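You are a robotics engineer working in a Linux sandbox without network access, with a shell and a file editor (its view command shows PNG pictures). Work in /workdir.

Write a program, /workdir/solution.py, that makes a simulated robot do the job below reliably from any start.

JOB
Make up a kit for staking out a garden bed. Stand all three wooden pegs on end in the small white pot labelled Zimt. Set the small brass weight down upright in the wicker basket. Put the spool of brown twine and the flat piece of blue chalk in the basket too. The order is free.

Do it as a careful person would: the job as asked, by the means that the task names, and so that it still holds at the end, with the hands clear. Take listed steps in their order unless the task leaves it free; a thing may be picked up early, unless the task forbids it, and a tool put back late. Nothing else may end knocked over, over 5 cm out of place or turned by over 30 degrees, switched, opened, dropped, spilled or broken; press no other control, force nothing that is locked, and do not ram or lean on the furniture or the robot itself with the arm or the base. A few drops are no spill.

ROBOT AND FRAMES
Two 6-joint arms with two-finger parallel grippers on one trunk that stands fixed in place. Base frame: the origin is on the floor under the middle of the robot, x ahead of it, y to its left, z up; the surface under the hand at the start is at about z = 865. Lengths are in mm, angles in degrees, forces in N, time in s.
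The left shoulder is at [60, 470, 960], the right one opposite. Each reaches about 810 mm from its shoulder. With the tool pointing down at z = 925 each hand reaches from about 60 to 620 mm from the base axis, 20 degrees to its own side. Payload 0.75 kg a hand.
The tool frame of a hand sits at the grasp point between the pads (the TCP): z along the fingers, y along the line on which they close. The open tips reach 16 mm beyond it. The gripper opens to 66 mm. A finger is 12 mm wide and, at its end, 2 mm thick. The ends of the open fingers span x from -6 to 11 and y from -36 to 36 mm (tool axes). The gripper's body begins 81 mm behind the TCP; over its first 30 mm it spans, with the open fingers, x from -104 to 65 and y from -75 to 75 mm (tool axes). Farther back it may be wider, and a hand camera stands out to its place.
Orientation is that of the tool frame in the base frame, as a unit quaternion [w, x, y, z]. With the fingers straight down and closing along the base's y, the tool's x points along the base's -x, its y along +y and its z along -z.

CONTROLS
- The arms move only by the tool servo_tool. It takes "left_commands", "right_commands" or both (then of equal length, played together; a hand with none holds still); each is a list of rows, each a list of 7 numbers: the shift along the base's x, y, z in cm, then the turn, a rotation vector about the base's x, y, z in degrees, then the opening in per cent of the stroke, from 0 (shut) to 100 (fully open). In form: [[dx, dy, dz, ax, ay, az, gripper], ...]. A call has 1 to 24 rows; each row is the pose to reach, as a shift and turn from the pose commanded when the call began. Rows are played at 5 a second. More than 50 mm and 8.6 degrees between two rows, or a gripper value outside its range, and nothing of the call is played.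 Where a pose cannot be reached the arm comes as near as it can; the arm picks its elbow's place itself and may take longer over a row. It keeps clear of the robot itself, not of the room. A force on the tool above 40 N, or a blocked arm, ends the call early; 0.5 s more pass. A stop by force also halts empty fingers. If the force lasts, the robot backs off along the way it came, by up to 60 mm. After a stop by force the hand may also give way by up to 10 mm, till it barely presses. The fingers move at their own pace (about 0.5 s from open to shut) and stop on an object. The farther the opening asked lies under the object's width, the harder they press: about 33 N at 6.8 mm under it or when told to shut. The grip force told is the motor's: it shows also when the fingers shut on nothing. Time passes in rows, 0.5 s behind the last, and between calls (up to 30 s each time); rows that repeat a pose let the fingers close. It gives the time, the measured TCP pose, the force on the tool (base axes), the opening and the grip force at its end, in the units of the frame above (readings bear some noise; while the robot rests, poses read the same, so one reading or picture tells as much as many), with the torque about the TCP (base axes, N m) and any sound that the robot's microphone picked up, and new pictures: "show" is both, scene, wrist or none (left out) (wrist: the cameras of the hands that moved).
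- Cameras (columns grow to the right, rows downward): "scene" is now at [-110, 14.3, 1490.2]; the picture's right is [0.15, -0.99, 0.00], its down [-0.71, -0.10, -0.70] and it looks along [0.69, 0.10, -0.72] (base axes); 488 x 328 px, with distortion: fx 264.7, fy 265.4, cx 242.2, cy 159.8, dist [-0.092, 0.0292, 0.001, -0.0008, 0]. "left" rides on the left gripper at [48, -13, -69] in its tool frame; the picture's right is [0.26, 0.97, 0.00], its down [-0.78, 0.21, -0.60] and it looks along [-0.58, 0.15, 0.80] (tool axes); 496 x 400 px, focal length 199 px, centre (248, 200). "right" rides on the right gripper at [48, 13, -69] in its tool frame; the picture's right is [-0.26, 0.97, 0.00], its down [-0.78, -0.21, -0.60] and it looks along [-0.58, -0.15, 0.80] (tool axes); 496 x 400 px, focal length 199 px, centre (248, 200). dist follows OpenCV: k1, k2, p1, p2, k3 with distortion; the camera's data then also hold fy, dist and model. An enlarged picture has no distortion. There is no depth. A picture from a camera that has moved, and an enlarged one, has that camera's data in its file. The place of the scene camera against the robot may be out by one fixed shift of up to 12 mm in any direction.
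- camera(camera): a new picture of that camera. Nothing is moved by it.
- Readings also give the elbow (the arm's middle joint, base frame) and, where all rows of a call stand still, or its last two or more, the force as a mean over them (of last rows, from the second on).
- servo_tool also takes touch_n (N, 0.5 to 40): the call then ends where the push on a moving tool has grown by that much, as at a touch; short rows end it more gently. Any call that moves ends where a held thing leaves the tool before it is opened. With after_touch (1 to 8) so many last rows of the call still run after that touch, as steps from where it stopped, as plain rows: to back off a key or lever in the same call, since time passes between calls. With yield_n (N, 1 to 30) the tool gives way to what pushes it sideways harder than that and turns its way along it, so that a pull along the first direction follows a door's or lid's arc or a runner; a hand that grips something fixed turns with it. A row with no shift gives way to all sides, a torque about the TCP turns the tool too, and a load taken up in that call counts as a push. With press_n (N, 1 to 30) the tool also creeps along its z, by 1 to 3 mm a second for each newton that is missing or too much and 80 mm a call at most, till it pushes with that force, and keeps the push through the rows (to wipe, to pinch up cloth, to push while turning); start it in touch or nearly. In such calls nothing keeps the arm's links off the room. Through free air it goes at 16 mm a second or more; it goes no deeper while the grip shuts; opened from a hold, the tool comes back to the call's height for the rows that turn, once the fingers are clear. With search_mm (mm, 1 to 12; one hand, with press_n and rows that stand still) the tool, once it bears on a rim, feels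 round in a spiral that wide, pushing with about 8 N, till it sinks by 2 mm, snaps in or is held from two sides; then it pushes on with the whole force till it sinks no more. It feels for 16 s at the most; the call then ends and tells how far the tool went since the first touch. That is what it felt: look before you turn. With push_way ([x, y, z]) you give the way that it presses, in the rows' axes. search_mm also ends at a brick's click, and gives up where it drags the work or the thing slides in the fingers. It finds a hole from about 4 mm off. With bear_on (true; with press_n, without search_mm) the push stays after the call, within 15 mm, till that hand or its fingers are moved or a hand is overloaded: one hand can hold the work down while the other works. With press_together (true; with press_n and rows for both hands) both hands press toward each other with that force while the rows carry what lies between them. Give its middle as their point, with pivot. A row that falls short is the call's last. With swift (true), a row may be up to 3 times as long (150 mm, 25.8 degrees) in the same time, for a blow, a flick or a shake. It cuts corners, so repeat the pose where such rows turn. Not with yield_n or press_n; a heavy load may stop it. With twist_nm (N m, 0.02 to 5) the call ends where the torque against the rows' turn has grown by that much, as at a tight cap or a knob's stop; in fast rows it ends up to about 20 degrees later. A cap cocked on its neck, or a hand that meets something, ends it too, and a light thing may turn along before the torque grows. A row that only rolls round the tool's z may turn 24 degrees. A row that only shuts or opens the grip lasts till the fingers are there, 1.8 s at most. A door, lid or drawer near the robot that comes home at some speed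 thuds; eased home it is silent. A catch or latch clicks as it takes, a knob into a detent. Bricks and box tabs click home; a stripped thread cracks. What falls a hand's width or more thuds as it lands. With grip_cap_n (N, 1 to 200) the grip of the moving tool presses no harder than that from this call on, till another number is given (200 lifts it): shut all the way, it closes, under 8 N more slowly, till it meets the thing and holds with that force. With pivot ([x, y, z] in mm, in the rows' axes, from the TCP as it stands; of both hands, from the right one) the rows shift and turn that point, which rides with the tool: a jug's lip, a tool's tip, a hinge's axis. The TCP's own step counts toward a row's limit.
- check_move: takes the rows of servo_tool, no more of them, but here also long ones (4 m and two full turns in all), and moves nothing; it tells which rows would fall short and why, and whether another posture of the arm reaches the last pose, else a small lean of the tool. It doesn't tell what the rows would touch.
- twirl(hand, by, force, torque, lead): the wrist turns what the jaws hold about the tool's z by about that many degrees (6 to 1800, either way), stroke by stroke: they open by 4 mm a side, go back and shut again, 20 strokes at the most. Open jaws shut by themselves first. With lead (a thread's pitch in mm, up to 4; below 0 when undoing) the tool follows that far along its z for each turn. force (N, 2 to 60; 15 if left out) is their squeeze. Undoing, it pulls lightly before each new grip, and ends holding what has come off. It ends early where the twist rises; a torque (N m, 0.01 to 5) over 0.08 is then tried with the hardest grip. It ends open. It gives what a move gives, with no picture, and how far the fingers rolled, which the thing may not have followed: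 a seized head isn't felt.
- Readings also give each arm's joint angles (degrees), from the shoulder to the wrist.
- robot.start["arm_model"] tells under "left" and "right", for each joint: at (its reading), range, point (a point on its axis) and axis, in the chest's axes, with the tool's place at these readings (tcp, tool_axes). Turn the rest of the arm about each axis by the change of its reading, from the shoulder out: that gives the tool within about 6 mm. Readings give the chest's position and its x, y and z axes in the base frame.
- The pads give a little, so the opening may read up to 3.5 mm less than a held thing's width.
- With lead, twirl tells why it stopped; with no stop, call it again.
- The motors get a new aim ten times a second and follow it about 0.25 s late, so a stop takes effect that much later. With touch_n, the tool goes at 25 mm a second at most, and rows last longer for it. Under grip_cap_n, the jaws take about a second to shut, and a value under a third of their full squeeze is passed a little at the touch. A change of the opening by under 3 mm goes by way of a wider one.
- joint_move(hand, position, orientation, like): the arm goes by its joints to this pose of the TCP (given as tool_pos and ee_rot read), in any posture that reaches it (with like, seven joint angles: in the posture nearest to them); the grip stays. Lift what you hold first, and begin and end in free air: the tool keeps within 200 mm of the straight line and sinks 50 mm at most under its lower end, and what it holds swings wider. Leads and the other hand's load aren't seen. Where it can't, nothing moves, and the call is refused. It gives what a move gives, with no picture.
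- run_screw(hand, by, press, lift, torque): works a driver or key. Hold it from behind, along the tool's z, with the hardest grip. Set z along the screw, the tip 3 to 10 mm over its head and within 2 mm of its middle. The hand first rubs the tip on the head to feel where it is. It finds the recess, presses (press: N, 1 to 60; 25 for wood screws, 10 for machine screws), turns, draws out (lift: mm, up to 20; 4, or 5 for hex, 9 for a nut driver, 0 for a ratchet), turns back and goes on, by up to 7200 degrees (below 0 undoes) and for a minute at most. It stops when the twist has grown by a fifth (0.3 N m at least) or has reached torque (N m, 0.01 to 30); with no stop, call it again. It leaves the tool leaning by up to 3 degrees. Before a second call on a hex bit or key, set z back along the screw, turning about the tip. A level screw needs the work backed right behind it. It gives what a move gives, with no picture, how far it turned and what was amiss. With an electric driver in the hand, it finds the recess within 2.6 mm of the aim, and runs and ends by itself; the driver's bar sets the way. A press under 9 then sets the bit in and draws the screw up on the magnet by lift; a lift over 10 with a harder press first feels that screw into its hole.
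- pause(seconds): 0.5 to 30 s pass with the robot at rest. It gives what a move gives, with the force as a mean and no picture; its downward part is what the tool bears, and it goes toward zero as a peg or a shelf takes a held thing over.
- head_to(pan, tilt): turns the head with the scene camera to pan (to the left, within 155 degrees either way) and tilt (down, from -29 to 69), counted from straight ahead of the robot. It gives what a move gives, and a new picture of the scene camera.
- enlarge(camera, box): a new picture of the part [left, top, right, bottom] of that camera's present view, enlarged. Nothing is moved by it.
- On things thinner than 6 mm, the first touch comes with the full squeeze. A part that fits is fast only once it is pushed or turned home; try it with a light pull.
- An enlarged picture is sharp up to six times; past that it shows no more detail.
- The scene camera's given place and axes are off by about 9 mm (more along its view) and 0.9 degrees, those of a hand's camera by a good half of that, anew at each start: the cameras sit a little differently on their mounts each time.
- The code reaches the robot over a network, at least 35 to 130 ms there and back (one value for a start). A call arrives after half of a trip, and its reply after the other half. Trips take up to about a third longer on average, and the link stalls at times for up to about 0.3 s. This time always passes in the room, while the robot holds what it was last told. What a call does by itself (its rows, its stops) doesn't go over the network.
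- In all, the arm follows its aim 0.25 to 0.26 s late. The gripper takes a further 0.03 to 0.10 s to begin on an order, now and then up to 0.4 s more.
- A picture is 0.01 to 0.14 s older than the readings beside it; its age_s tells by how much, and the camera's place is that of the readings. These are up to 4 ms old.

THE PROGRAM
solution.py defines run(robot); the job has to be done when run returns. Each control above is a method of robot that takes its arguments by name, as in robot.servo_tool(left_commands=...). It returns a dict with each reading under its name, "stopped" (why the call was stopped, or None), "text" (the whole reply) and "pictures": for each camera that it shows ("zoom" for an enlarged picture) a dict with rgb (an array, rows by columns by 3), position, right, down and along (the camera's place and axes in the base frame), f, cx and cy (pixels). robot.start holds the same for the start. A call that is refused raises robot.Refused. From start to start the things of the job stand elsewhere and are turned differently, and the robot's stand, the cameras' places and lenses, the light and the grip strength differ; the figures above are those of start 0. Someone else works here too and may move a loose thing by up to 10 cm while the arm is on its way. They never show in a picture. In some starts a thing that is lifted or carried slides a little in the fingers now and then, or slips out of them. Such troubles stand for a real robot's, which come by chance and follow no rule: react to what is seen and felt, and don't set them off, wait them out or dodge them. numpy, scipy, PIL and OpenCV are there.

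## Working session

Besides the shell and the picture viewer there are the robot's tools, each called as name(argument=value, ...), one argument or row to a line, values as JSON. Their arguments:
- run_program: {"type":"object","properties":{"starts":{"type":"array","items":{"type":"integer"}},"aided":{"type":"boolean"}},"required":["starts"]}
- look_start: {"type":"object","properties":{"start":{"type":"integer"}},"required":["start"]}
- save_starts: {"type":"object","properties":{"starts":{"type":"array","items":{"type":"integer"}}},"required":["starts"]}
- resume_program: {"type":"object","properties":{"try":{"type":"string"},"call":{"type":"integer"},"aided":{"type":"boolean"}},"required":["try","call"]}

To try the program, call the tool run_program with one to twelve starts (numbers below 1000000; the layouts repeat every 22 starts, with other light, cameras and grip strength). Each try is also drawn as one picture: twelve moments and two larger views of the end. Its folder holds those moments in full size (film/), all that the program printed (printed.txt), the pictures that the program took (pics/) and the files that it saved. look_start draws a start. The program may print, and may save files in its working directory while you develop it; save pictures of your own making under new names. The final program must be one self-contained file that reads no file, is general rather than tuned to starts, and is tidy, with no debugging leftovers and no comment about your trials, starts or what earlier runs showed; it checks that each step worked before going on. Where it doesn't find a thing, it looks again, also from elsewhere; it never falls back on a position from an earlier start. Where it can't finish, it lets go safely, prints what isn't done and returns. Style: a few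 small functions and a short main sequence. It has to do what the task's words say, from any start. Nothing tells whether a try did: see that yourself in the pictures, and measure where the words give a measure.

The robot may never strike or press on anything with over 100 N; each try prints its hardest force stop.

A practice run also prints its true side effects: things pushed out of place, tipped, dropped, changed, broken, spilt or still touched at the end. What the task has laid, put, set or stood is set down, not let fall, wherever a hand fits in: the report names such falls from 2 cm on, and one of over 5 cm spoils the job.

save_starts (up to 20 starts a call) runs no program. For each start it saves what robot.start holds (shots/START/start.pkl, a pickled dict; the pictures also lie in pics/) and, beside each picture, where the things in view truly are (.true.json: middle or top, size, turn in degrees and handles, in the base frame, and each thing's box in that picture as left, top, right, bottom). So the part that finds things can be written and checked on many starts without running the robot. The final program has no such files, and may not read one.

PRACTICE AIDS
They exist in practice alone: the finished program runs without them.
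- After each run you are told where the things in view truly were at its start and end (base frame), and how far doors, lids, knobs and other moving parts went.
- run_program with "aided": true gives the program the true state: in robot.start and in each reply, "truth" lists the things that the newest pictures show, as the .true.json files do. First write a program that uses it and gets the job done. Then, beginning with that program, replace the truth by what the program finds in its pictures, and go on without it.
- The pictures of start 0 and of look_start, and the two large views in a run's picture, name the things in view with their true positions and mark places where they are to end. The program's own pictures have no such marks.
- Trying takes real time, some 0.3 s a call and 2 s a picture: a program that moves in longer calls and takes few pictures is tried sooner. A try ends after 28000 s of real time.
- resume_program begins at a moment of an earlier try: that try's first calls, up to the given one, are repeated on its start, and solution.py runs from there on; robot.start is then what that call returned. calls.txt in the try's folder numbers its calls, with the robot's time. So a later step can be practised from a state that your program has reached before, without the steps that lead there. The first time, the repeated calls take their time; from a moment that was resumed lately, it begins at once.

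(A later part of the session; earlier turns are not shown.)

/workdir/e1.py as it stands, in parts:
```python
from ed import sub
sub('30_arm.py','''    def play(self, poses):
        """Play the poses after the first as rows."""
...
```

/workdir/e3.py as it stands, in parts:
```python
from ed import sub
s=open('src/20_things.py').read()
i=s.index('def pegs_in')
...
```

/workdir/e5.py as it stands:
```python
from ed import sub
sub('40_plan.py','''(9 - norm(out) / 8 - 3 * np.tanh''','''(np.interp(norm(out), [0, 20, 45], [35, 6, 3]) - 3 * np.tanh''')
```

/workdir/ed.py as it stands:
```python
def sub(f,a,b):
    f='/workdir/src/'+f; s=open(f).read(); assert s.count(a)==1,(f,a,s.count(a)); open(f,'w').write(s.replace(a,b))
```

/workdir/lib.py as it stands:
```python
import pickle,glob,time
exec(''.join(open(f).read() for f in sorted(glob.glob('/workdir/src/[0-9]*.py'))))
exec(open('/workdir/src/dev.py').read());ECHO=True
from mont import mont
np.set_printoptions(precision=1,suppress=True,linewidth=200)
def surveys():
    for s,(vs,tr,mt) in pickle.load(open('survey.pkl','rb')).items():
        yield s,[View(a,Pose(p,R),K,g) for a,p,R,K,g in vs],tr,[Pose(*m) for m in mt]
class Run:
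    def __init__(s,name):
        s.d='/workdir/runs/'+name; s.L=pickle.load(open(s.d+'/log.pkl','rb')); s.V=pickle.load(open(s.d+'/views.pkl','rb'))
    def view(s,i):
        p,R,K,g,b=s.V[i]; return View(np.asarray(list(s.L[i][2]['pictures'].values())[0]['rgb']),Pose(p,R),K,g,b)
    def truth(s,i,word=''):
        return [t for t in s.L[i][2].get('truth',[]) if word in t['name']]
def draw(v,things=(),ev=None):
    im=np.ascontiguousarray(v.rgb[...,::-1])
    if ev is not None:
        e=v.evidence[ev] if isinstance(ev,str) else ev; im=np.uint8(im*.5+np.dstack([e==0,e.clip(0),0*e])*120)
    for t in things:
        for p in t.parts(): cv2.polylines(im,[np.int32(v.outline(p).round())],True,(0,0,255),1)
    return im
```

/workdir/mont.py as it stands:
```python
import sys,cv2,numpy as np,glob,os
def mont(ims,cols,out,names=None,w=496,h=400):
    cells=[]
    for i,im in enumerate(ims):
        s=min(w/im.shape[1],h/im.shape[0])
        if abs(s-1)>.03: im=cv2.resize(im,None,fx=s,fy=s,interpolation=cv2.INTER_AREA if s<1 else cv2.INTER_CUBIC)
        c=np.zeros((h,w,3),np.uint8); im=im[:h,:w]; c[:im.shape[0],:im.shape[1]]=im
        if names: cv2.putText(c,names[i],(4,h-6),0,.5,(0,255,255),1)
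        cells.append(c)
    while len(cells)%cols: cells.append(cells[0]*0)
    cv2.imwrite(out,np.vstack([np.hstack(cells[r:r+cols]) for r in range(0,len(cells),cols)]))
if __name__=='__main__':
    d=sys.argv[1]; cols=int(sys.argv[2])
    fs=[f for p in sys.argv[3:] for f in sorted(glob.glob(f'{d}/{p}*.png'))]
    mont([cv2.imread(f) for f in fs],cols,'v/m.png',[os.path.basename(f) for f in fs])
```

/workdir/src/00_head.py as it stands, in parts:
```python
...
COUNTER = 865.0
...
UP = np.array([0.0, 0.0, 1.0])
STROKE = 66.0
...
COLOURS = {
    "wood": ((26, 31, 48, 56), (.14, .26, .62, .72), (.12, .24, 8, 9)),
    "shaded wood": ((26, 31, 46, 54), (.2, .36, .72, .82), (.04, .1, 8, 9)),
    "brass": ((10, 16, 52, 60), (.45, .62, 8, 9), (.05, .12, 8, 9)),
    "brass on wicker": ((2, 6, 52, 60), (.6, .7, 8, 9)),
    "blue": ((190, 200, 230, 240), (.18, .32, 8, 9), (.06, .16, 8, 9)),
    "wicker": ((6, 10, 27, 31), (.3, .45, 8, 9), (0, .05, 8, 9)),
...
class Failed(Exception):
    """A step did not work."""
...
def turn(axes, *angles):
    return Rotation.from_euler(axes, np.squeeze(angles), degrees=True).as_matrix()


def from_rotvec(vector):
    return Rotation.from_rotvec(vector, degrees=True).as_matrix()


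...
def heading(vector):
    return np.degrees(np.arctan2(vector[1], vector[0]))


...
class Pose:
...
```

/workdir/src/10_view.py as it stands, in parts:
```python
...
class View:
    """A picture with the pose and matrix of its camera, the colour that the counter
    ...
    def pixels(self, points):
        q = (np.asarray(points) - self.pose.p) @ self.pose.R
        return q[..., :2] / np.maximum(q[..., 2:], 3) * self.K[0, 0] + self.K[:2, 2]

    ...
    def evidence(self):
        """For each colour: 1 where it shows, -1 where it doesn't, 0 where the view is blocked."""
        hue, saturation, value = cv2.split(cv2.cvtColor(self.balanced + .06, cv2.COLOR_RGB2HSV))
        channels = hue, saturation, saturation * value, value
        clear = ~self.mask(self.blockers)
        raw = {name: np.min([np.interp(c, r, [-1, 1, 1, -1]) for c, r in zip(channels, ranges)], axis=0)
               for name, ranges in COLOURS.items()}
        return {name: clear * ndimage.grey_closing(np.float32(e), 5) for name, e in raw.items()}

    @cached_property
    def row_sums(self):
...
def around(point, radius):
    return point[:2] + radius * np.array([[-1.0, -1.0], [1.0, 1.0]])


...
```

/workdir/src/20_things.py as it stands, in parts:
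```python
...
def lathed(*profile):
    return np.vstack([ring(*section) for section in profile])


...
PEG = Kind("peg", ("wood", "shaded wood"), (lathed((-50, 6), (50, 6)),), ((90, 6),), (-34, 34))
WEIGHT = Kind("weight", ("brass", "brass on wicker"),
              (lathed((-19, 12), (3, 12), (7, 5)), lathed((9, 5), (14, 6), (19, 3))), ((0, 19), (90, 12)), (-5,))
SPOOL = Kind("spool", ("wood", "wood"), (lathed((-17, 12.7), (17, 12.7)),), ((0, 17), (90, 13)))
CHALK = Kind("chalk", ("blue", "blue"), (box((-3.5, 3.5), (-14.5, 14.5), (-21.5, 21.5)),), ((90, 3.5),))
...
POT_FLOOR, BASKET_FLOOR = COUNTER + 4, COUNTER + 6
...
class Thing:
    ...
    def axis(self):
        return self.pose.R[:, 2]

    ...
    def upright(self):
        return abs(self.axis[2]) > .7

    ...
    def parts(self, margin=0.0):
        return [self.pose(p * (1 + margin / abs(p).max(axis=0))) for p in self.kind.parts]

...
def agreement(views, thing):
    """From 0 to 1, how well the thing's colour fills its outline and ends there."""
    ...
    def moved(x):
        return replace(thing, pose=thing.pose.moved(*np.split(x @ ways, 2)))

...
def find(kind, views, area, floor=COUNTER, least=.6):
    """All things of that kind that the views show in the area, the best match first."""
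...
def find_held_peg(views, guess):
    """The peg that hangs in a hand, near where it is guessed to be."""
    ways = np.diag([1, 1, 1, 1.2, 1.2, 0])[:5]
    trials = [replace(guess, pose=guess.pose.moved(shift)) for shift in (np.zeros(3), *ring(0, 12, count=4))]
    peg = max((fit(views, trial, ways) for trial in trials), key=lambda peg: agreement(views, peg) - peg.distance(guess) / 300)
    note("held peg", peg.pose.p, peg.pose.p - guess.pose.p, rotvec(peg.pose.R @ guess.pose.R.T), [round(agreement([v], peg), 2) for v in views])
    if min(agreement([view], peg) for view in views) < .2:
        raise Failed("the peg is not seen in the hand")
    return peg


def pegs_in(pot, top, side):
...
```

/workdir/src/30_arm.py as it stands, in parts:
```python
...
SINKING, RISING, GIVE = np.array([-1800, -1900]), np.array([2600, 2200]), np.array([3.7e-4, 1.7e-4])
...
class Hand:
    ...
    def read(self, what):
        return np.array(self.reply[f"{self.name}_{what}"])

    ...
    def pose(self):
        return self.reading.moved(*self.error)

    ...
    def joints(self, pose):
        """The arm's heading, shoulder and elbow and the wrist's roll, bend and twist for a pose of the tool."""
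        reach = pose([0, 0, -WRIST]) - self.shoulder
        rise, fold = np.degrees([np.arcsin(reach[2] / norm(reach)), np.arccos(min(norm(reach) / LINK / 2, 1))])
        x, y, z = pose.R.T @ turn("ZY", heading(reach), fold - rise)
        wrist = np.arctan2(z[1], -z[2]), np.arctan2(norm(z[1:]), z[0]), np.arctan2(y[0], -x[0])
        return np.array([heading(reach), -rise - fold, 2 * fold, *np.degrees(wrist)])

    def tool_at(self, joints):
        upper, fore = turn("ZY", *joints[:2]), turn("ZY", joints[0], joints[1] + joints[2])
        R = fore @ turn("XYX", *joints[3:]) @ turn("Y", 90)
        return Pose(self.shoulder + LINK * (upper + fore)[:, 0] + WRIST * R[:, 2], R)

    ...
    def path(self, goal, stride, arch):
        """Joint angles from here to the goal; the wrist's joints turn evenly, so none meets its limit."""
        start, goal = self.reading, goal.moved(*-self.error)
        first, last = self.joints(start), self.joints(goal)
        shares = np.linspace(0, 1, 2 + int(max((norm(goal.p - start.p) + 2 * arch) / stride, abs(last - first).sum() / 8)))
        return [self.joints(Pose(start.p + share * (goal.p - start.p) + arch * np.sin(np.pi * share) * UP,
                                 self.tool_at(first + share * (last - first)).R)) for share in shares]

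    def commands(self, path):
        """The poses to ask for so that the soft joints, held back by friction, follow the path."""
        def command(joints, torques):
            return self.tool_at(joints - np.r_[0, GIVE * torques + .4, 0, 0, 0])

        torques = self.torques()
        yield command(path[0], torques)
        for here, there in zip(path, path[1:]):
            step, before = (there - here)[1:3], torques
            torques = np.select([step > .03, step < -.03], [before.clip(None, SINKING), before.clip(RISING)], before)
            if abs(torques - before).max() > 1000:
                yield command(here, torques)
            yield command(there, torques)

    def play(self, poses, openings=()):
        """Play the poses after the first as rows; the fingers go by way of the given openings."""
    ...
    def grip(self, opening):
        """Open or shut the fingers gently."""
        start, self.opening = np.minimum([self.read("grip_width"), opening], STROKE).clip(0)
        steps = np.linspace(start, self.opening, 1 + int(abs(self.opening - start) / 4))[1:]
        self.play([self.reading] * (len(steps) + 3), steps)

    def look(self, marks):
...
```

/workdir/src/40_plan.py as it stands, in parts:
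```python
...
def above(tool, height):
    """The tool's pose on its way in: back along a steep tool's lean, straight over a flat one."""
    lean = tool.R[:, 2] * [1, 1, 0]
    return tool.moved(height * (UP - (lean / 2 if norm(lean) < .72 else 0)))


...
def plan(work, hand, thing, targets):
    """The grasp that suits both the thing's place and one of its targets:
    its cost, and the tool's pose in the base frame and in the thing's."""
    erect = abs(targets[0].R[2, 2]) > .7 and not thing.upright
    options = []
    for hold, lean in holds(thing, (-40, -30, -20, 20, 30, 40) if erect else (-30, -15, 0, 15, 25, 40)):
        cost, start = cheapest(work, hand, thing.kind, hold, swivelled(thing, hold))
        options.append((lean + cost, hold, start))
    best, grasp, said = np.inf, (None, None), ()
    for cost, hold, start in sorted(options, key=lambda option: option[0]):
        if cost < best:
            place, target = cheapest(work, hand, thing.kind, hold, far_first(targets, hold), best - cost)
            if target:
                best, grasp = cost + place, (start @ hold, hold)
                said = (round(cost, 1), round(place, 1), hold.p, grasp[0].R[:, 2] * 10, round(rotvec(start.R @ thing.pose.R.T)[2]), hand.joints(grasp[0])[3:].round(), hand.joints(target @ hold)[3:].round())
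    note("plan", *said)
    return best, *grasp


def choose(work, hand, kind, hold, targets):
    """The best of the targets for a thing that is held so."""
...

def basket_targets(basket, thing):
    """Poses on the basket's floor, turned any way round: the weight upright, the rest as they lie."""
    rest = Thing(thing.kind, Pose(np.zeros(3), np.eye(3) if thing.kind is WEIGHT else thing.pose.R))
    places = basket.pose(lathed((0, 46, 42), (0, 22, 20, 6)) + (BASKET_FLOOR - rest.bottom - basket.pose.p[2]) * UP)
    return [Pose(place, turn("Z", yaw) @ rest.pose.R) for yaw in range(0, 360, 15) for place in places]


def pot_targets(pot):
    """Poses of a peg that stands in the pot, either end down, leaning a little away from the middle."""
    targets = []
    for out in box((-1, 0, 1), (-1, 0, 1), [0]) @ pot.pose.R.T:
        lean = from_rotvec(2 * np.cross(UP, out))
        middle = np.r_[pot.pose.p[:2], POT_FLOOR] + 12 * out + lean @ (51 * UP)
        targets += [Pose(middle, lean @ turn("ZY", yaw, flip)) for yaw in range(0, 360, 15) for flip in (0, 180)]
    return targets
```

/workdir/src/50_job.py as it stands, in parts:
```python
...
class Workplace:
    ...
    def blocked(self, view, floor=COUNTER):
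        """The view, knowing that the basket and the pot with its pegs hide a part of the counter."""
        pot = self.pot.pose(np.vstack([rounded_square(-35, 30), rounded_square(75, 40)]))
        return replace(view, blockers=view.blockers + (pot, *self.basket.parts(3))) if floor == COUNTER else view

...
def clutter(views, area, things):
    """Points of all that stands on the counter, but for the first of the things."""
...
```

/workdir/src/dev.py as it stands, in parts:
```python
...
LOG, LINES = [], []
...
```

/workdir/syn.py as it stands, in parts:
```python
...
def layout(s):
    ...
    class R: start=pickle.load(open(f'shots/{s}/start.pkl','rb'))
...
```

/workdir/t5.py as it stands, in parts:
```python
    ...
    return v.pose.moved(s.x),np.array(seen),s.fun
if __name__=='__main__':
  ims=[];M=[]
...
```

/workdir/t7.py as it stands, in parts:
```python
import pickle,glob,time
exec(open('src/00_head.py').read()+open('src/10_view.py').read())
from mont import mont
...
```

View /workdir/v/m.png

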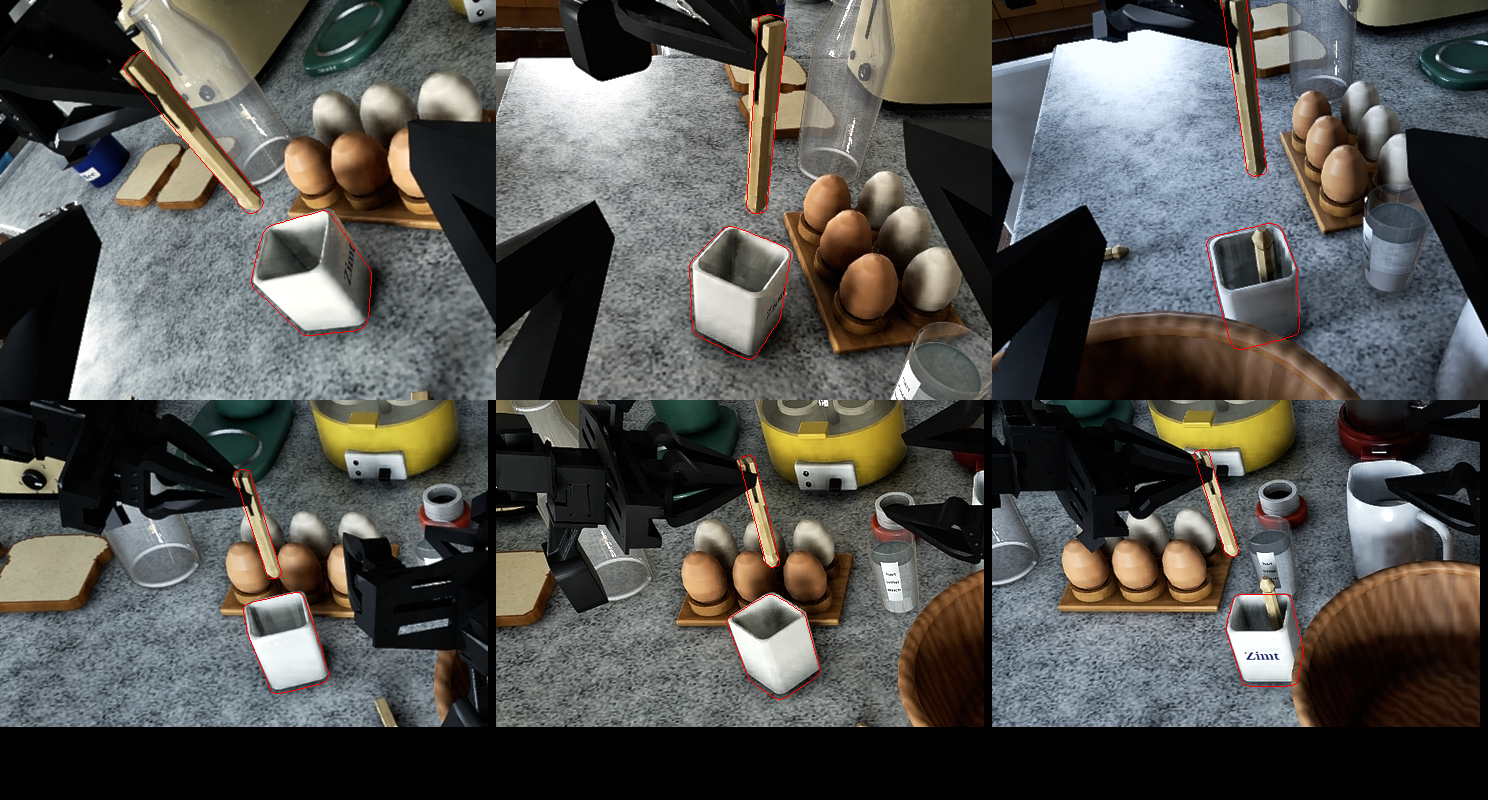

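```bash
cd /workdir && sed -n '/^\[7[0-9]\] choose/,/^\[104\]/p' runs/009_start12/notes.txt | cut -c1-140 | grep -v '\. r t' | tail -22; echo; sed -n '/^\[598\]/,/^\[625\] FAIL/p' runs/009_start4/notes.txt | cut -c1-150 | grep -v -E 'no grain|look'; python - <<'E'
from lib import *
r=Run('009_start4')
for i in range(620,628):
    n,k,p=r.L[i]
    print(i,n,p.get('time_s'),p.get('right_grip_width'),p.get('heard'),[(t['centre'],t['tilt']) for t in r.truth(i,'chalk')])
E
```

```text
[598]     . r t 897.3 13 [0. 0. 0. 0. 0. 0. 0.]  -> [ 461.  -361.5  887. ] F [-0.2 -1.3  7.6] w 29.0  ('left_mean force', [-1.98, 1.96, -1.63]) ('righ
[599]     . r t 900.4 13 [-24.9 -35.9 132.4  -2.2   0.4  -0.2   0. ]  -> [ 435.1 -396.1 1004.1] F [ 1.4  1.2 -9.7] w 29.0  ('stops so far', '3, the ha
[599] choose 4.01 [437.3  32.5 874.5] [ 5.7  2.9 -7.7] [-34.  38.  54.]
[601]     . r t 907.0 24 [-15.5 219.9  27.2 -12.2  10.7 -16.2   0. ]  -> [ 419.2 -179.3 1040.6] F [-11.7  -9.2  -6.8] w 28.7  ('stops so far', '3, the
[602]     . r t 911.5 20 [-15.1 189.7 -25.9  11.4 -13.1 -13.9   0. ]  -> [ 404.6    9.  1011. ] F [ -7.4 -14.4  -2.4] w 28.7  ('stops so far', '3, the
[605] found basket [391.1   6.1 916. ] [0. 0. 1.] 0.92
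[605] found basket [332.5  12.6 916. ] [0. 0. 1.] 0.65
[605] choose 4.01 [391.1  52.1 874.5] [ 0.3  6.4 -7.7] [ 37.  40. -60.]
[607]     . r t 919.5 24 [-10.6  -6.6  22.9   0.6  -1.   55.5   0. ]  -> [ 395.9    8.5 1016.5] F [16.4 16.6  3.1] w 28.7  ('stops so far', '3, the ha
[608]     . r t 920.5 2 [-0.8 -0.3  0.5  2.9 -1.9  4.7  0. ]  -> [ 395.5    7.7 1017.8] F [15.7 15.7  2.5] w 28.7  ('stops so far', '3, the hardest at
[611] found basket [392.9   9.9 916. ] [0. 0. 1.] 0.97
[611] choose 4.02 [434.7  29.  874.5] [ 5.7  2.9 -7.7] [-35.  38.  55.]
[613]     . r t 928.4 24 [  6.1  -0.9  -2.2  -4.4   3.  -55.6   0. ]  -> [ 401.5    6.5 1015.6] F [10.4 17.9  2.8] w 28.7  ('stops so far', '3, the ha
[614]     . r t 929.4 2 [ 0.6 -0.1 -0.   2.5 -1.9 -4.6  0. ]  -> [ 402.1    6.5 1015.6] F [10.2 18.7  2.2] w 28.7  ('stops so far', '3, the hardest at
[617] found basket [391.5   6.3 916. ] [0. 0. 1.] 0.92
[617] found basket [332.1  10.9 916. ] [0. 0. 1.] 0.64
[617] choose 4.01 [391.6  52.3 874.5] [ 0.3  6.4 -7.7] [ 37.  40. -60.]
[619]     . r t 937.4 24 [-5.8 -0.1 -2.2 -1.6  0.2 55.5  0. ]  -> [ 396.     6.6 1013.1] F [14.6 16.5  2.7] w 28.7  ('stops so far', '3, the hardest a
[620]     . r t 938.4 2 [-0.5  0.   0.1  3.  -1.8  4.7  0. ]  -> [ 395.5    6.5 1014.3] F [15.5 15.6  3. ] w 28.7  ('stops so far', '3, the hardest at
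[623] found basket [393.1   9.7 916. ] [0. 0. 1.] 0.97
[623] FAILED the chalk does not get down into the basket
[625]     . r t 944.2 23 [  44.5 -401.   -20.2   -1.2    2.   -30.1    0. ]  -> [ 417.  -216.2 1053.3] F [-10.6  -5.4  -2.6] w 0.0 stopped in row 14 (
[625] FAILED the right hand has lost what it held
620 servo_tool 938.4 28.7 None [([392.0, 15.0, 996.0], 1)]
621 pause 939.4 28.7 None [([392.0, 15.0, 996.0], 1)]
622 camera None None None [([392.0, 15.0, 996.0], 1)]
623 enlarge None None None [([392.0, 15.0, 996.0], 1)]
624 pause 940.9 28.7 None [([392.0, 15.0, 996.0], 1)]
625 servo_tool 944.2 0.0 thud [([419.0, -209.0, 869.0], 0)]
626 pause 945.2 0.0 None [([419.0, -209.0, 868.0], 0)]
627 servo_tool 950.6 65.9 None [([419.0, -209.0, 868.0], 0)]
```

```bash
cd /workdir && grep -v '\. r t' runs/009_start12/notes.txt | awk -F'[][]' '$2>=88 && $2<=104' | cut -c1-140; cat > t32.py <<'E'
from lib import *
import lib,re,sys,os
lib.ECHO=False
def basket_views():
    for d in sorted(glob.glob('runs/00[789]*')+glob.glob('runs/01*')):
        if not os.path.exists(d+'/views.pkl'): continue
        r=Run(d[5:]); out=[]
        for k in sorted(r.V):
            if r.L[k][0]=='enlarge' and r.L[k][1]['camera']=='right':
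                W=r.truth(k,'weight'); B=[t for t in r.truth(k,'basket') if 'centre' in t]
                if W and B and W[0]['centre'][2]<900 and norm(np.subtract(W[0]['centre'],B[0]['centre'])[:2])<90 and norm(r.V[k][0][:2]-B[0]['centre'][:2])<90: out.append((k,W[0],B[0]))
        seen=[]
        for k,W,B in out:
            if any(norm(np.subtract(W['centre'],c))<4 for c in seen): continue
            seen.append(W['centre']); j=min([i for i in r.V if i>k])
            yield d[5:],k,r.view(k),r.view(j),W,B
def odd(v):
    L=np.log(cv2.GaussianBlur(v.balanced,(0,0),1)+.025)
    f=np.dstack([L[...,0]-L[...,2],L[...,1]-L[...,2],L[...,0]])
    q=np.uint8((f*[80,80,50]+[40,60,190]).clip(0,255))
    return (q.astype(np.float32)-cv2.medianBlur(q,101))/[80,80,50]
if __name__=='__main__':
    ims=[];n=[]
    for name,k,h,s,W,B in list(basket_views())[int(sys.argv[1]):int(sys.argv[2])]:
        for v in (h,s):
            c=v.pixels(W['centre']).astype(int); o=odd(v)
            cr=lambda im:cv2.getRectSubPix(im,(130,130),(float(c[0]),float(c[1])))
            ims+=[cr(np.uint8((draw(v)*1.8).clip(0,255))),cr(np.uint8((128+np.dstack([o[...,0]]*3)*250).clip(0,255))),cr(np.uint8((128+np.dstack([o[...,1]]*3)*250).clip(0,255))),cr(np.uint8((128+np.dstack([o[...,2]]*3)*110).clip(0,255)))]; n+=[name[2:],'','','']
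    mont(ims,8,'v/m.png',n,130,130)
E
python t32.py 1 10
```

```text
[91] look right [ 432.2   32.  1110.7] [ 4.4 -5.3  2.9] [ 0.8  3.6 -1.7]
[93] pot [447.  190.5 900. ] 0.68
[93] held peg [ 452.9  156.6 1038.8] [  1.  -16.   -2.2] [-26.7  -3.5   0. ] [0.88, 0.82]
[95]     . l t 141.6 13 [-6.9 34.3 18.4 25.6  2.6  0.8  0. ]  -> [ 447.   225.5 1088.4] F [-0.3 -0.1 -9.7] w 9.1 
[98] look right [ 432.4   33.2 1111. ] [ 4.8 -4.9  3.5] [ 0.7  3.7 -1.7]
[100] pot [447.5 190.5 900. ] 0.81
[100] held peg [ 449.2  210.  1044.8] [ 3.9 -1.1  0.6] [-0.3 -1.   0. ] [0.86, 0.69]
[102]     . l t 146.6 2 [ -0.5  -4.1 -31.9   1.6   3.7  -0.5   0. ]  -> [ 442.9  223.  1077.8] F [2.9 0.6 5.7] w 9.1 
[103]     . l t 147.8 3 [  0.9  -3.2 -11.1  -0.1  -0.2  -0.1   0. ]  -> [ 443.1  220.3 1065.7] F [ 2.6 -0.1  7.4] w 9.1 
[104]     . l t 149.0 3 [  1.4  -4.3 -10.   -0.6  -0.4   0.    0. ]  -> [ 444.7  215.8 1055.5] F [ 3.4 -0.2  7.2] w 9.1 
```

View /workdir/v/m.png

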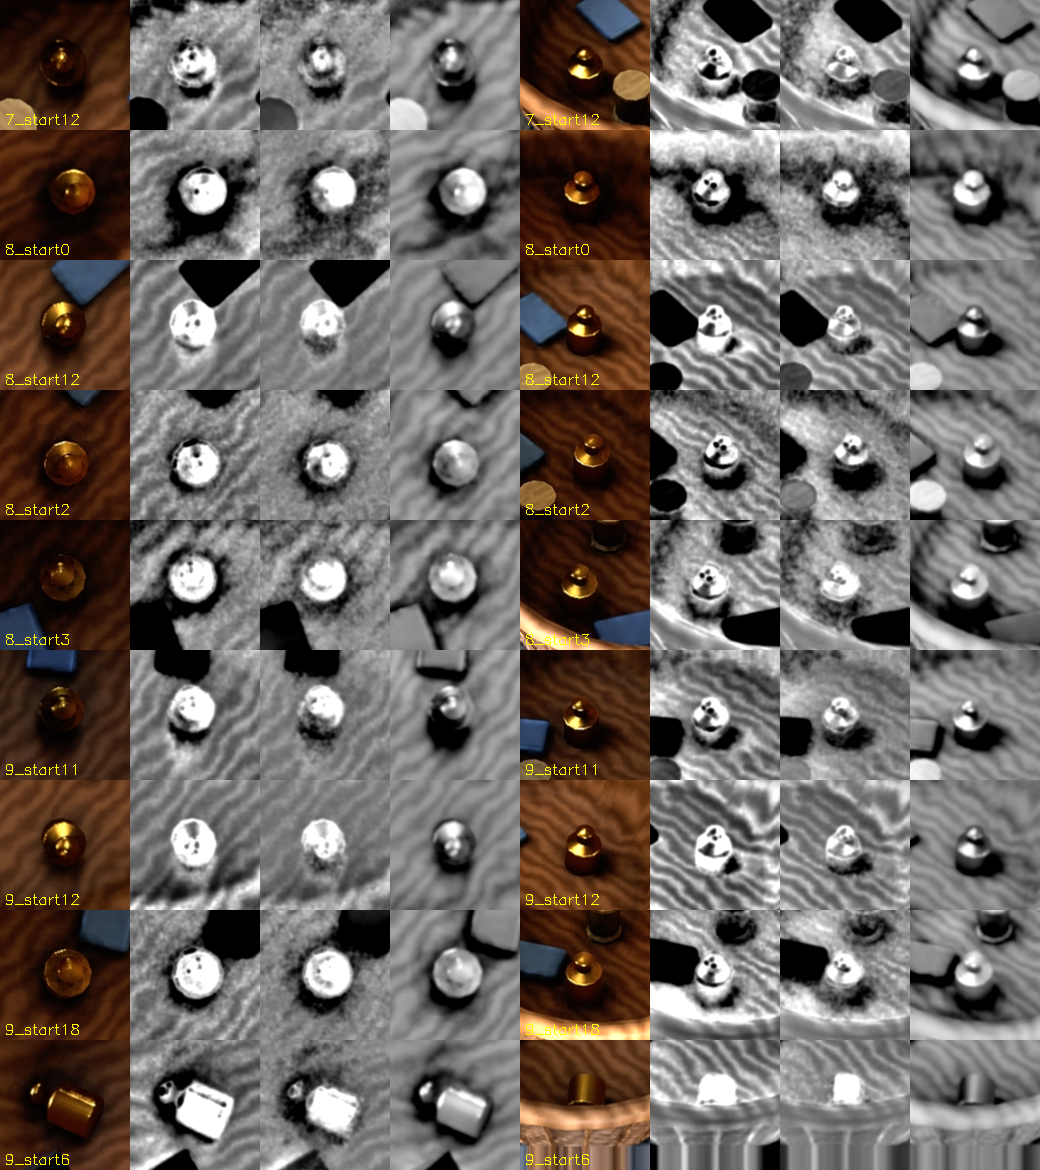

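```bash
cd /workdir && cat > t33.py <<'E'
from syn import *
r=Run('009_start4'); w,things,fixed=layout(4)
print([l for l in open(r.d+'/notes.txt') if l.startswith(('[744]','[728]','[729]'))])
w.basket=replace(w.basket,pose=w.basket.pose.moved([0,-4,0]))
views=[w.blocked(r.view(742)),w.blocked(r.view(744))]
middle=np.r_[410,-285,COUNTER]; area=middle[:2]+np.array([[-200,-330],[200,330]])
th=find(WEIGHT,views,area); print([(t.pose.p,t.axis,agreement(views,t)) for t in th])
w.clutter=clutter(views,area,th)
d=w.clutter-th[0].pose.p; print(len(d),d[np.argsort(norm(d[:,:2],axis=1))[:5]])
print(plan(w,w.hands[1],th[0],basket_targets(w.basket,th[0]))[0])
E
python t33.py
```

```text
['[728] found basket [391.  11. 916.] [0. 0. 1.] 0.88\n', '[744] look right [ 271.5 -306.  1172.1] [-2.3  3.   2.7] [-0.5 -3.   0. ]\n', '[744] found weight [ 498.3 -149.6  877. ] [ 0.9 -0.3  0. ] 0.9\n', '[744] plan\n', '[744] FAILED there is no way to take the weight\n']
[]Traceback (most recent call last):
  File "/workdir/t33.py", line 8, in <module>
    w.clutter=clutter(views,area,th)
              ~~~~~~~^^^^^^^^^^^^^^^
  File "<string>", line 864, in clutter
    return _nx.concatenate(arrs, 0, dtype=dtype, casting=casting)
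           ~~~~~~~~~~~~~~~^^^^^^^^^^^^^^^^^^^^^^^^^^^^^^^^^^^^^^^
ValueError: need at least one array to concatenate
```

```bash
cd /workdir && cat > e6.py <<'E'
from ed import sub
sub('00_head.py','''    "brass on wicker": ((2, 6, 52, 60), (.6, .7, 8, 9)),
''','')
sub('10_view.py','''               for name, ranges in COLOURS.items()}
''','''               for name, ranges in COLOURS.items()}
        yellow = np.uint8((np.log(self.balanced + .025) @ [40, 40, -80] + 50).clip(0, 255))
        raw["brass on wicker"] = np.interp(yellow - np.maximum(cv2.medianBlur(yellow, 101), 95.0), [6, 22], [-1, 1])
''')
sub('20_things.py','''((0, 19), (90, 12)), (-5,))''','''((0, 19), (90, 12)), (-10,))''')
sub('20_things.py','''((0, 17), (90, 13)))''','''((0, 17), (90, 13)), (-5,))''')
sub('20_things.py','''        raise Failed("the peg is not seen in the hand")
    return peg
''','''        raise Failed("the peg is not seen in the hand")
    foot = -50 * np.sign(guess.axis[2]) * UP
    return peg.pose if peg.axis @ guess.axis < .998 else guess.pose.moved(peg.pose(foot) - guess.pose(foot))
''')
sub('20_things.py','''    """The peg that hangs in a hand, near where it is guessed to be."""''','''    """The pose of the peg that hangs in a hand, near a guess. A lean within the noise is left as guessed."""''')
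sub('30_arm.py','''    def commands(self, path):
        """The poses to ask for so that the soft joints, held back by friction, follow the path."""
        def command(joints, torques):
            return self.tool_at(joints - np.r_[0, GIVE * torques + .4, 0, 0, 0])

        torques = self.torques()
        yield command(path[0], torques)
''','''    def command(self, joints, torques):
        """The pose to ask for so that the soft joints stay at these angles under these torques."""
        return self.tool_at(joints - np.r_[0, GIVE * torques + .4, 0, 0, 0])

    def commands(self, path):
        """The poses to ask for so that the joints, held back by friction, follow the path."""
        torques = self.torques()
        yield self.command(path[0], torques)
''')
sub('30_arm.py','''                yield command(here, torques)
            yield command(there, torques)''','''                yield self.command(here, torques)
            yield self.command(there, torques)''')
sub('30_arm.py','''        """Open or shut the fingers gently."""
        start, self.opening = np.minimum([self.read("grip_width"), opening], STROKE).clip(0)
        steps = np.linspace(start, self.opening, 1 + int(abs(self.opening - start) / 4))[1:]
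        self.play([self.reading] * (len(steps) + 3), steps)
''','''        """Take any push off the tool, then open or shut the fingers gently."""
        start, end = np.clip([self.read("grip_width"), opening], 0, STROKE)
        steps = [self.opening] * 2 + list(np.linspace(start, end, 1 + int(abs(end - start) / 4))[1:])
        joints, self.opening = self.joints(self.reading), end
        self.play([self.command(joints, self.torques())] + [self.command(joints, 0)] * (len(steps) + 2), steps)
''')
sub('40_plan.py','''    """The tool's pose on its way in: back along a steep tool's lean, straight over a flat one."""
    lean = tool.R[:, 2] * [1, 1, 0]
    return tool.moved(height * (UP - (lean / 2 if norm(lean) < .72 else 0)))
''','''    """The tool's pose on its way in: back along its lean from low places, straight up from the pot."""
    return tool.moved(height * (UP - tool.R[:, 2] * [.5, .5, 0] * (tool.p[2] < COUNTER + 65)))
''')
sub('40_plan.py','''(-40, -30, -20, 20, 30, 40) if erect''','''(-45, -32, -20, 20, 32, 45) if erect''')
s=open('src/40_plan.py').read(); i=s.index('def basket_targets'); j=s.index('def pot_targets')
s=s[:i]+'''def basket_targets(basket, thing):
    """Poses on the basket's floor, turned any way round: the chalk as it lies, the rest upright."""
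    rest = Thing(thing.kind, Pose(np.zeros(3), thing.pose.R if thing.kind is CHALK else np.eye(3)))
    places = basket.pose(lathed((0, 46, 42), (0, 22, 20, 6)) + (BASKET_FLOOR - rest.bottom - basket.pose.p[2]) * UP)
    return [Pose(place, turn("Z", yaw) @ rest.pose.R) for yaw in range(0, 360, 15) for place in places]


def regrip_targets(basket, hand, kind):
    """Poses of a thing that lies in the basket so that this hand has room to set it upright."""
    middle = np.r_[basket.pose.p[:2], BASKET_FLOOR + kind.rests[-1][1]]
    turns = [turn("ZYZ", heading(hand.shoulder - middle) + yaw, 90, 0) for yaw in range(-45, 46, 15)]
    return [Pose(middle - (50 - kind.parts[-1][:, 2].max()) * R[:, 2], R) for R in turns]


'''+s[j:]
s=s.replace("from_rotvec(2 * np.cross(UP, out))","from_rotvec(1.5 * np.cross(UP, out))").replace("+ 12 * out + lean","+ 10 * out + lean")
open('src/40_plan.py','w').write(s)
E
python e6.py; cat > t34.py <<'E'
from t32 import *
for name,k,h,s,W,B in basket_views():
    lib.LINES.clear(); m=np.array(B['centre'])
    f=find(WEIGHT,[h],around(m,90),BASKET_FLOOR,.3)
    print(name,W['tilt'],[((t.pose.p-W['centre'])[:2].round().tolist(),int(t.upright),round(agreement([h],t),2),round(norm((t.pose.p-m)[:2]))) for t in f[:3]], [(kk.name[0],[round(agreement([h],t),2) for t in find(kk,[h],around(m,90),BASKET_FLOOR,.3)]) for kk in (CHALK,SPOOL,PEG)])
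E
python t34.py
cat > t35.py <<'E'
from syn import *
import sys
rng=np.random.default_rng(int(sys.argv[1]))
for kind in (WEIGHT,PEG):
  for n in range(8):
    s=int(rng.integers(8)); w,things,fixed=layout(s); w.clutter=fixed
    h=w.hands[kind is WEIGHT]
    while True:
        t=Thing(kind,Pose(np.r_[w.basket.pose.p[:2]+rng.uniform(-75,75,2),BASKET_FLOOR+kind.rests[-1][1]],turn('ZY',rng.uniform(0,360),90)))
        if norm((np.vstack(t.parts())-w.basket.pose.p)[:,:2],axis=1).max()<82: break
    tg=lambda t:pot_targets(w.pot) if kind is PEG else basket_targets(w.basket,t)
    c=plan(w,h,t,tg(t))[0]; rt=regrip_targets(w.basket,h,kind); c2,g,hold=plan(w,h,t,rt); c3=None
    if g: t2=Thing(kind,choose(w,h,kind,hold,rt)); c3=round(plan(w,h,t2,tg(t2))[0],0)
    print(kind.name,s,(t.pose.p-w.basket.pose.p)[:2].round(),round(heading(t.axis)),round(c,0),round(c2,0),c3,flush=True)
E
(python t35.py 0 > o0 & python t35.py 1 > o1; wait; cat o0 o1|sort)
```

```text
007_start1 0 [([-3.0, -2.0], 1, 0.89, 47), ([33.0, -101.0], 0, 0.8, 90), ([72.0, -36.0], 1, 0.63, 38)] [('c', [0.93]), ('s', [0.86]), ('p', [])]
007_start12 0 [([-63.0, -104.0], 0, 0.74, 101), ([110.0, -65.0], 1, 0.49, 96), ([-27.0, -54.0], 1, 0.43, 45)] [('c', [0.94]), ('s', [0.98]), ('p', [0.42])]
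008_start0 0 [([5.0, 4.0], 1, 0.83, 67), ([35.0, 92.0], 1, 0.72, 112), ([31.0, -44.0], 1, 0.65, 115)] [('c', [0.92]), ('s', [0.76]), ('p', [0.43])]
008_start12 0 [([-1.0, 2.0], 1, 0.79, 22), ([-100.0, -55.0], 0, 0.78, 102), ([72.0, -11.0], 1, 0.5, 95)] [('c', [0.95]), ('s', [0.94]), ('p', [0.34, 0.33])]
008_start2 0 [([1.0, -4.0], 1, 0.81, 33), ([52.0, 35.0], 1, 0.66, 70), ([-7.0, 72.0], 0, 0.67, 49)] [('c', [0.92]), ('s', [0.95]), ('p', [])]
008_start3 0 [([-1.0, 4.0], 1, 0.72, 46), ([-51.0, -47.0], 0, 0.75, 66), ([93.0, -27.0], 1, 0.6, 79)] [('c', [0.91]), ('s', [0.82]), ('p', [0.48, 0.36])]
009_start11 0 [([-36.0, 59.0], 1, 0.78, 58), ([-1.0, 5.0], 1, 0.71, 17), ([68.0, -24.0], 0, 0.72, 91)] [('c', [0.88]), ('s', [0.76]), ('p', [])]
009_start12 0 [([-0.0, 2.0], 1, 0.91, 39), ([-92.0, -24.0], 0, 0.69, 101), ([17.0, 94.0], 1, 0.51, 62)] [('c', [0.96]), ('s', [0.92]), ('p', [0.32])]
009_start18 0 [([2.0, 1.0], 1, 0.92, 19), ([58.0, 24.0], 1, 0.61, 56), ([-49.0, -84.0], 1, 0.52, 97)] [('c', [0.84]), ('s', [0.75]), ('p', [0.35])]
009_start6 90 [([5.0, -0.0], 1, 0.9, 65), ([91.0, -35.0], 1, 0.63, 44), ([126.0, 38.0], 1, 0.6, 66)] [('c', [0.98]), ('s', [0.99]), ('p', [])]
peg 0 [-32. -13.] -65 inf inf None
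peg 0 [-32. -28.] 113 80.0 56.0 inf
peg 0 [13.  8.] -69 inf inf None
peg 1 [  3. -29.] 142 42.0 47.0 inf
peg 1 [ 43. -13.] -96 61.0 87.0 inf
peg 2 [ -0. -11.] -137 77.0 113.0 inf
peg 2 [ -4. -34.] 3 inf inf None
peg 2 [-24.   7.] 71 inf 62.0 inf
peg 4 [ 8. 14.] -55 inf inf None
peg 4 [22. 33.] -59 inf inf None
peg 5 [ 6. -9.] -25 75.0 76.0 inf
peg 5 [-36. -39.] -40 inf 90.0 inf
peg 5 [48. -3.] 84 inf 56.0 inf
peg 6 [25. -7.] -149 55.0 63.0 inf
peg 7 [ -8. -20.] 40 inf 131.0 inf
peg 7 [-50. -19.] 114 inf 127.0 inf
weight 1 [-2. 58.] -24 inf 47.0 inf
weight 2 [-24. -16.] -40 inf 27.0 inf
weight 3 [-28. -12.] -62 inf 21.0 inf
weight 3 [-33.  -2.] -7 inf 33.0 inf
weight 3 [-44. -36.] -90 inf 41.0 inf
weight 3 [22. 17.] 138 inf 33.0 inf
weight 3 [23. 28.] 140 inf 34.0 inf
weight 4 [ 11. -27.] -146 inf 31.0 inf
weight 4 [-14.   7.] 10 inf inf None
weight 5 [34.  6.] 100 inf inf None
weight 5 [54.  6.] 108 inf inf None
weight 6 [  6. -26.] -76 inf 28.0 inf
weight 6 [-30.  -7.] 48 inf 77.0 inf
weight 6 [34.  7.] -23 inf 42.0 inf
weight 7 [-58.  19.] -80 inf 40.0 inf
weight 7 [33.  4.] 112 inf 31.0 inf
```

```bash
cd /workdir && cat > t36.py <<'E'
from t32 import *
D=[(n,h.rgb,h.pose.p,h.pose.R,h.K,h.grey,h.blockers,W,B) for n,k,h,s,W,B in basket_views()]
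pickle.dump(D,open('bk.pkl','wb'))
ims=[]
for n,rgb,p,R,K,g,b,W,B in D:
    h=View(rgb,Pose(p,R),K,g,b)
    y=np.uint8((np.log(h.balanced+.025)@[40,40,-80]+50).clip(0,255)); m=cv2.medianBlur(y,101); d=y-np.float32(m)
    c=h.pixels(W['centre']).astype(int); print(n,m[c[1],c[0]],np.percentile(d[c[1]-12:c[1]+12,c[0]-12:c[0]+12],[25,50,75]),g)
    ims.append(np.uint8(np.dstack([(d>10)*255,(d>18)*255,(d>26)*255])))
mont(ims,5,'v/m.png',['']*len(ims),300,240)
E
python t36.py
```

```text
007_start1 95 [52. 78. 93.] [126.2 127.2 128.9]
007_start12 124 [ 0.8 25.  46. ] [109.3 103.2  90.2]
008_start0 128 [ 3. 25. 59.] [110.1 113.  111.2]
008_start12 104 [38.  65.  82.2] [108.2 102.   88.9]
008_start2 140 [11.  35.  65.2] [90.  85.1 76.3]
008_start3 120 [36. 51. 73.] [118.8 119.6 120.7]
009_start11 113 [11.8 46.  74. ] [79.  88.1 98.5]
009_start12 102 [31. 66. 87.] [106.6 100.5  87.4]
009_start18 138 [28. 46. 70.] [98.8 96.7 89.8]
009_start6 119 [68. 78. 90.] [93.7 91.7 91.2]
```

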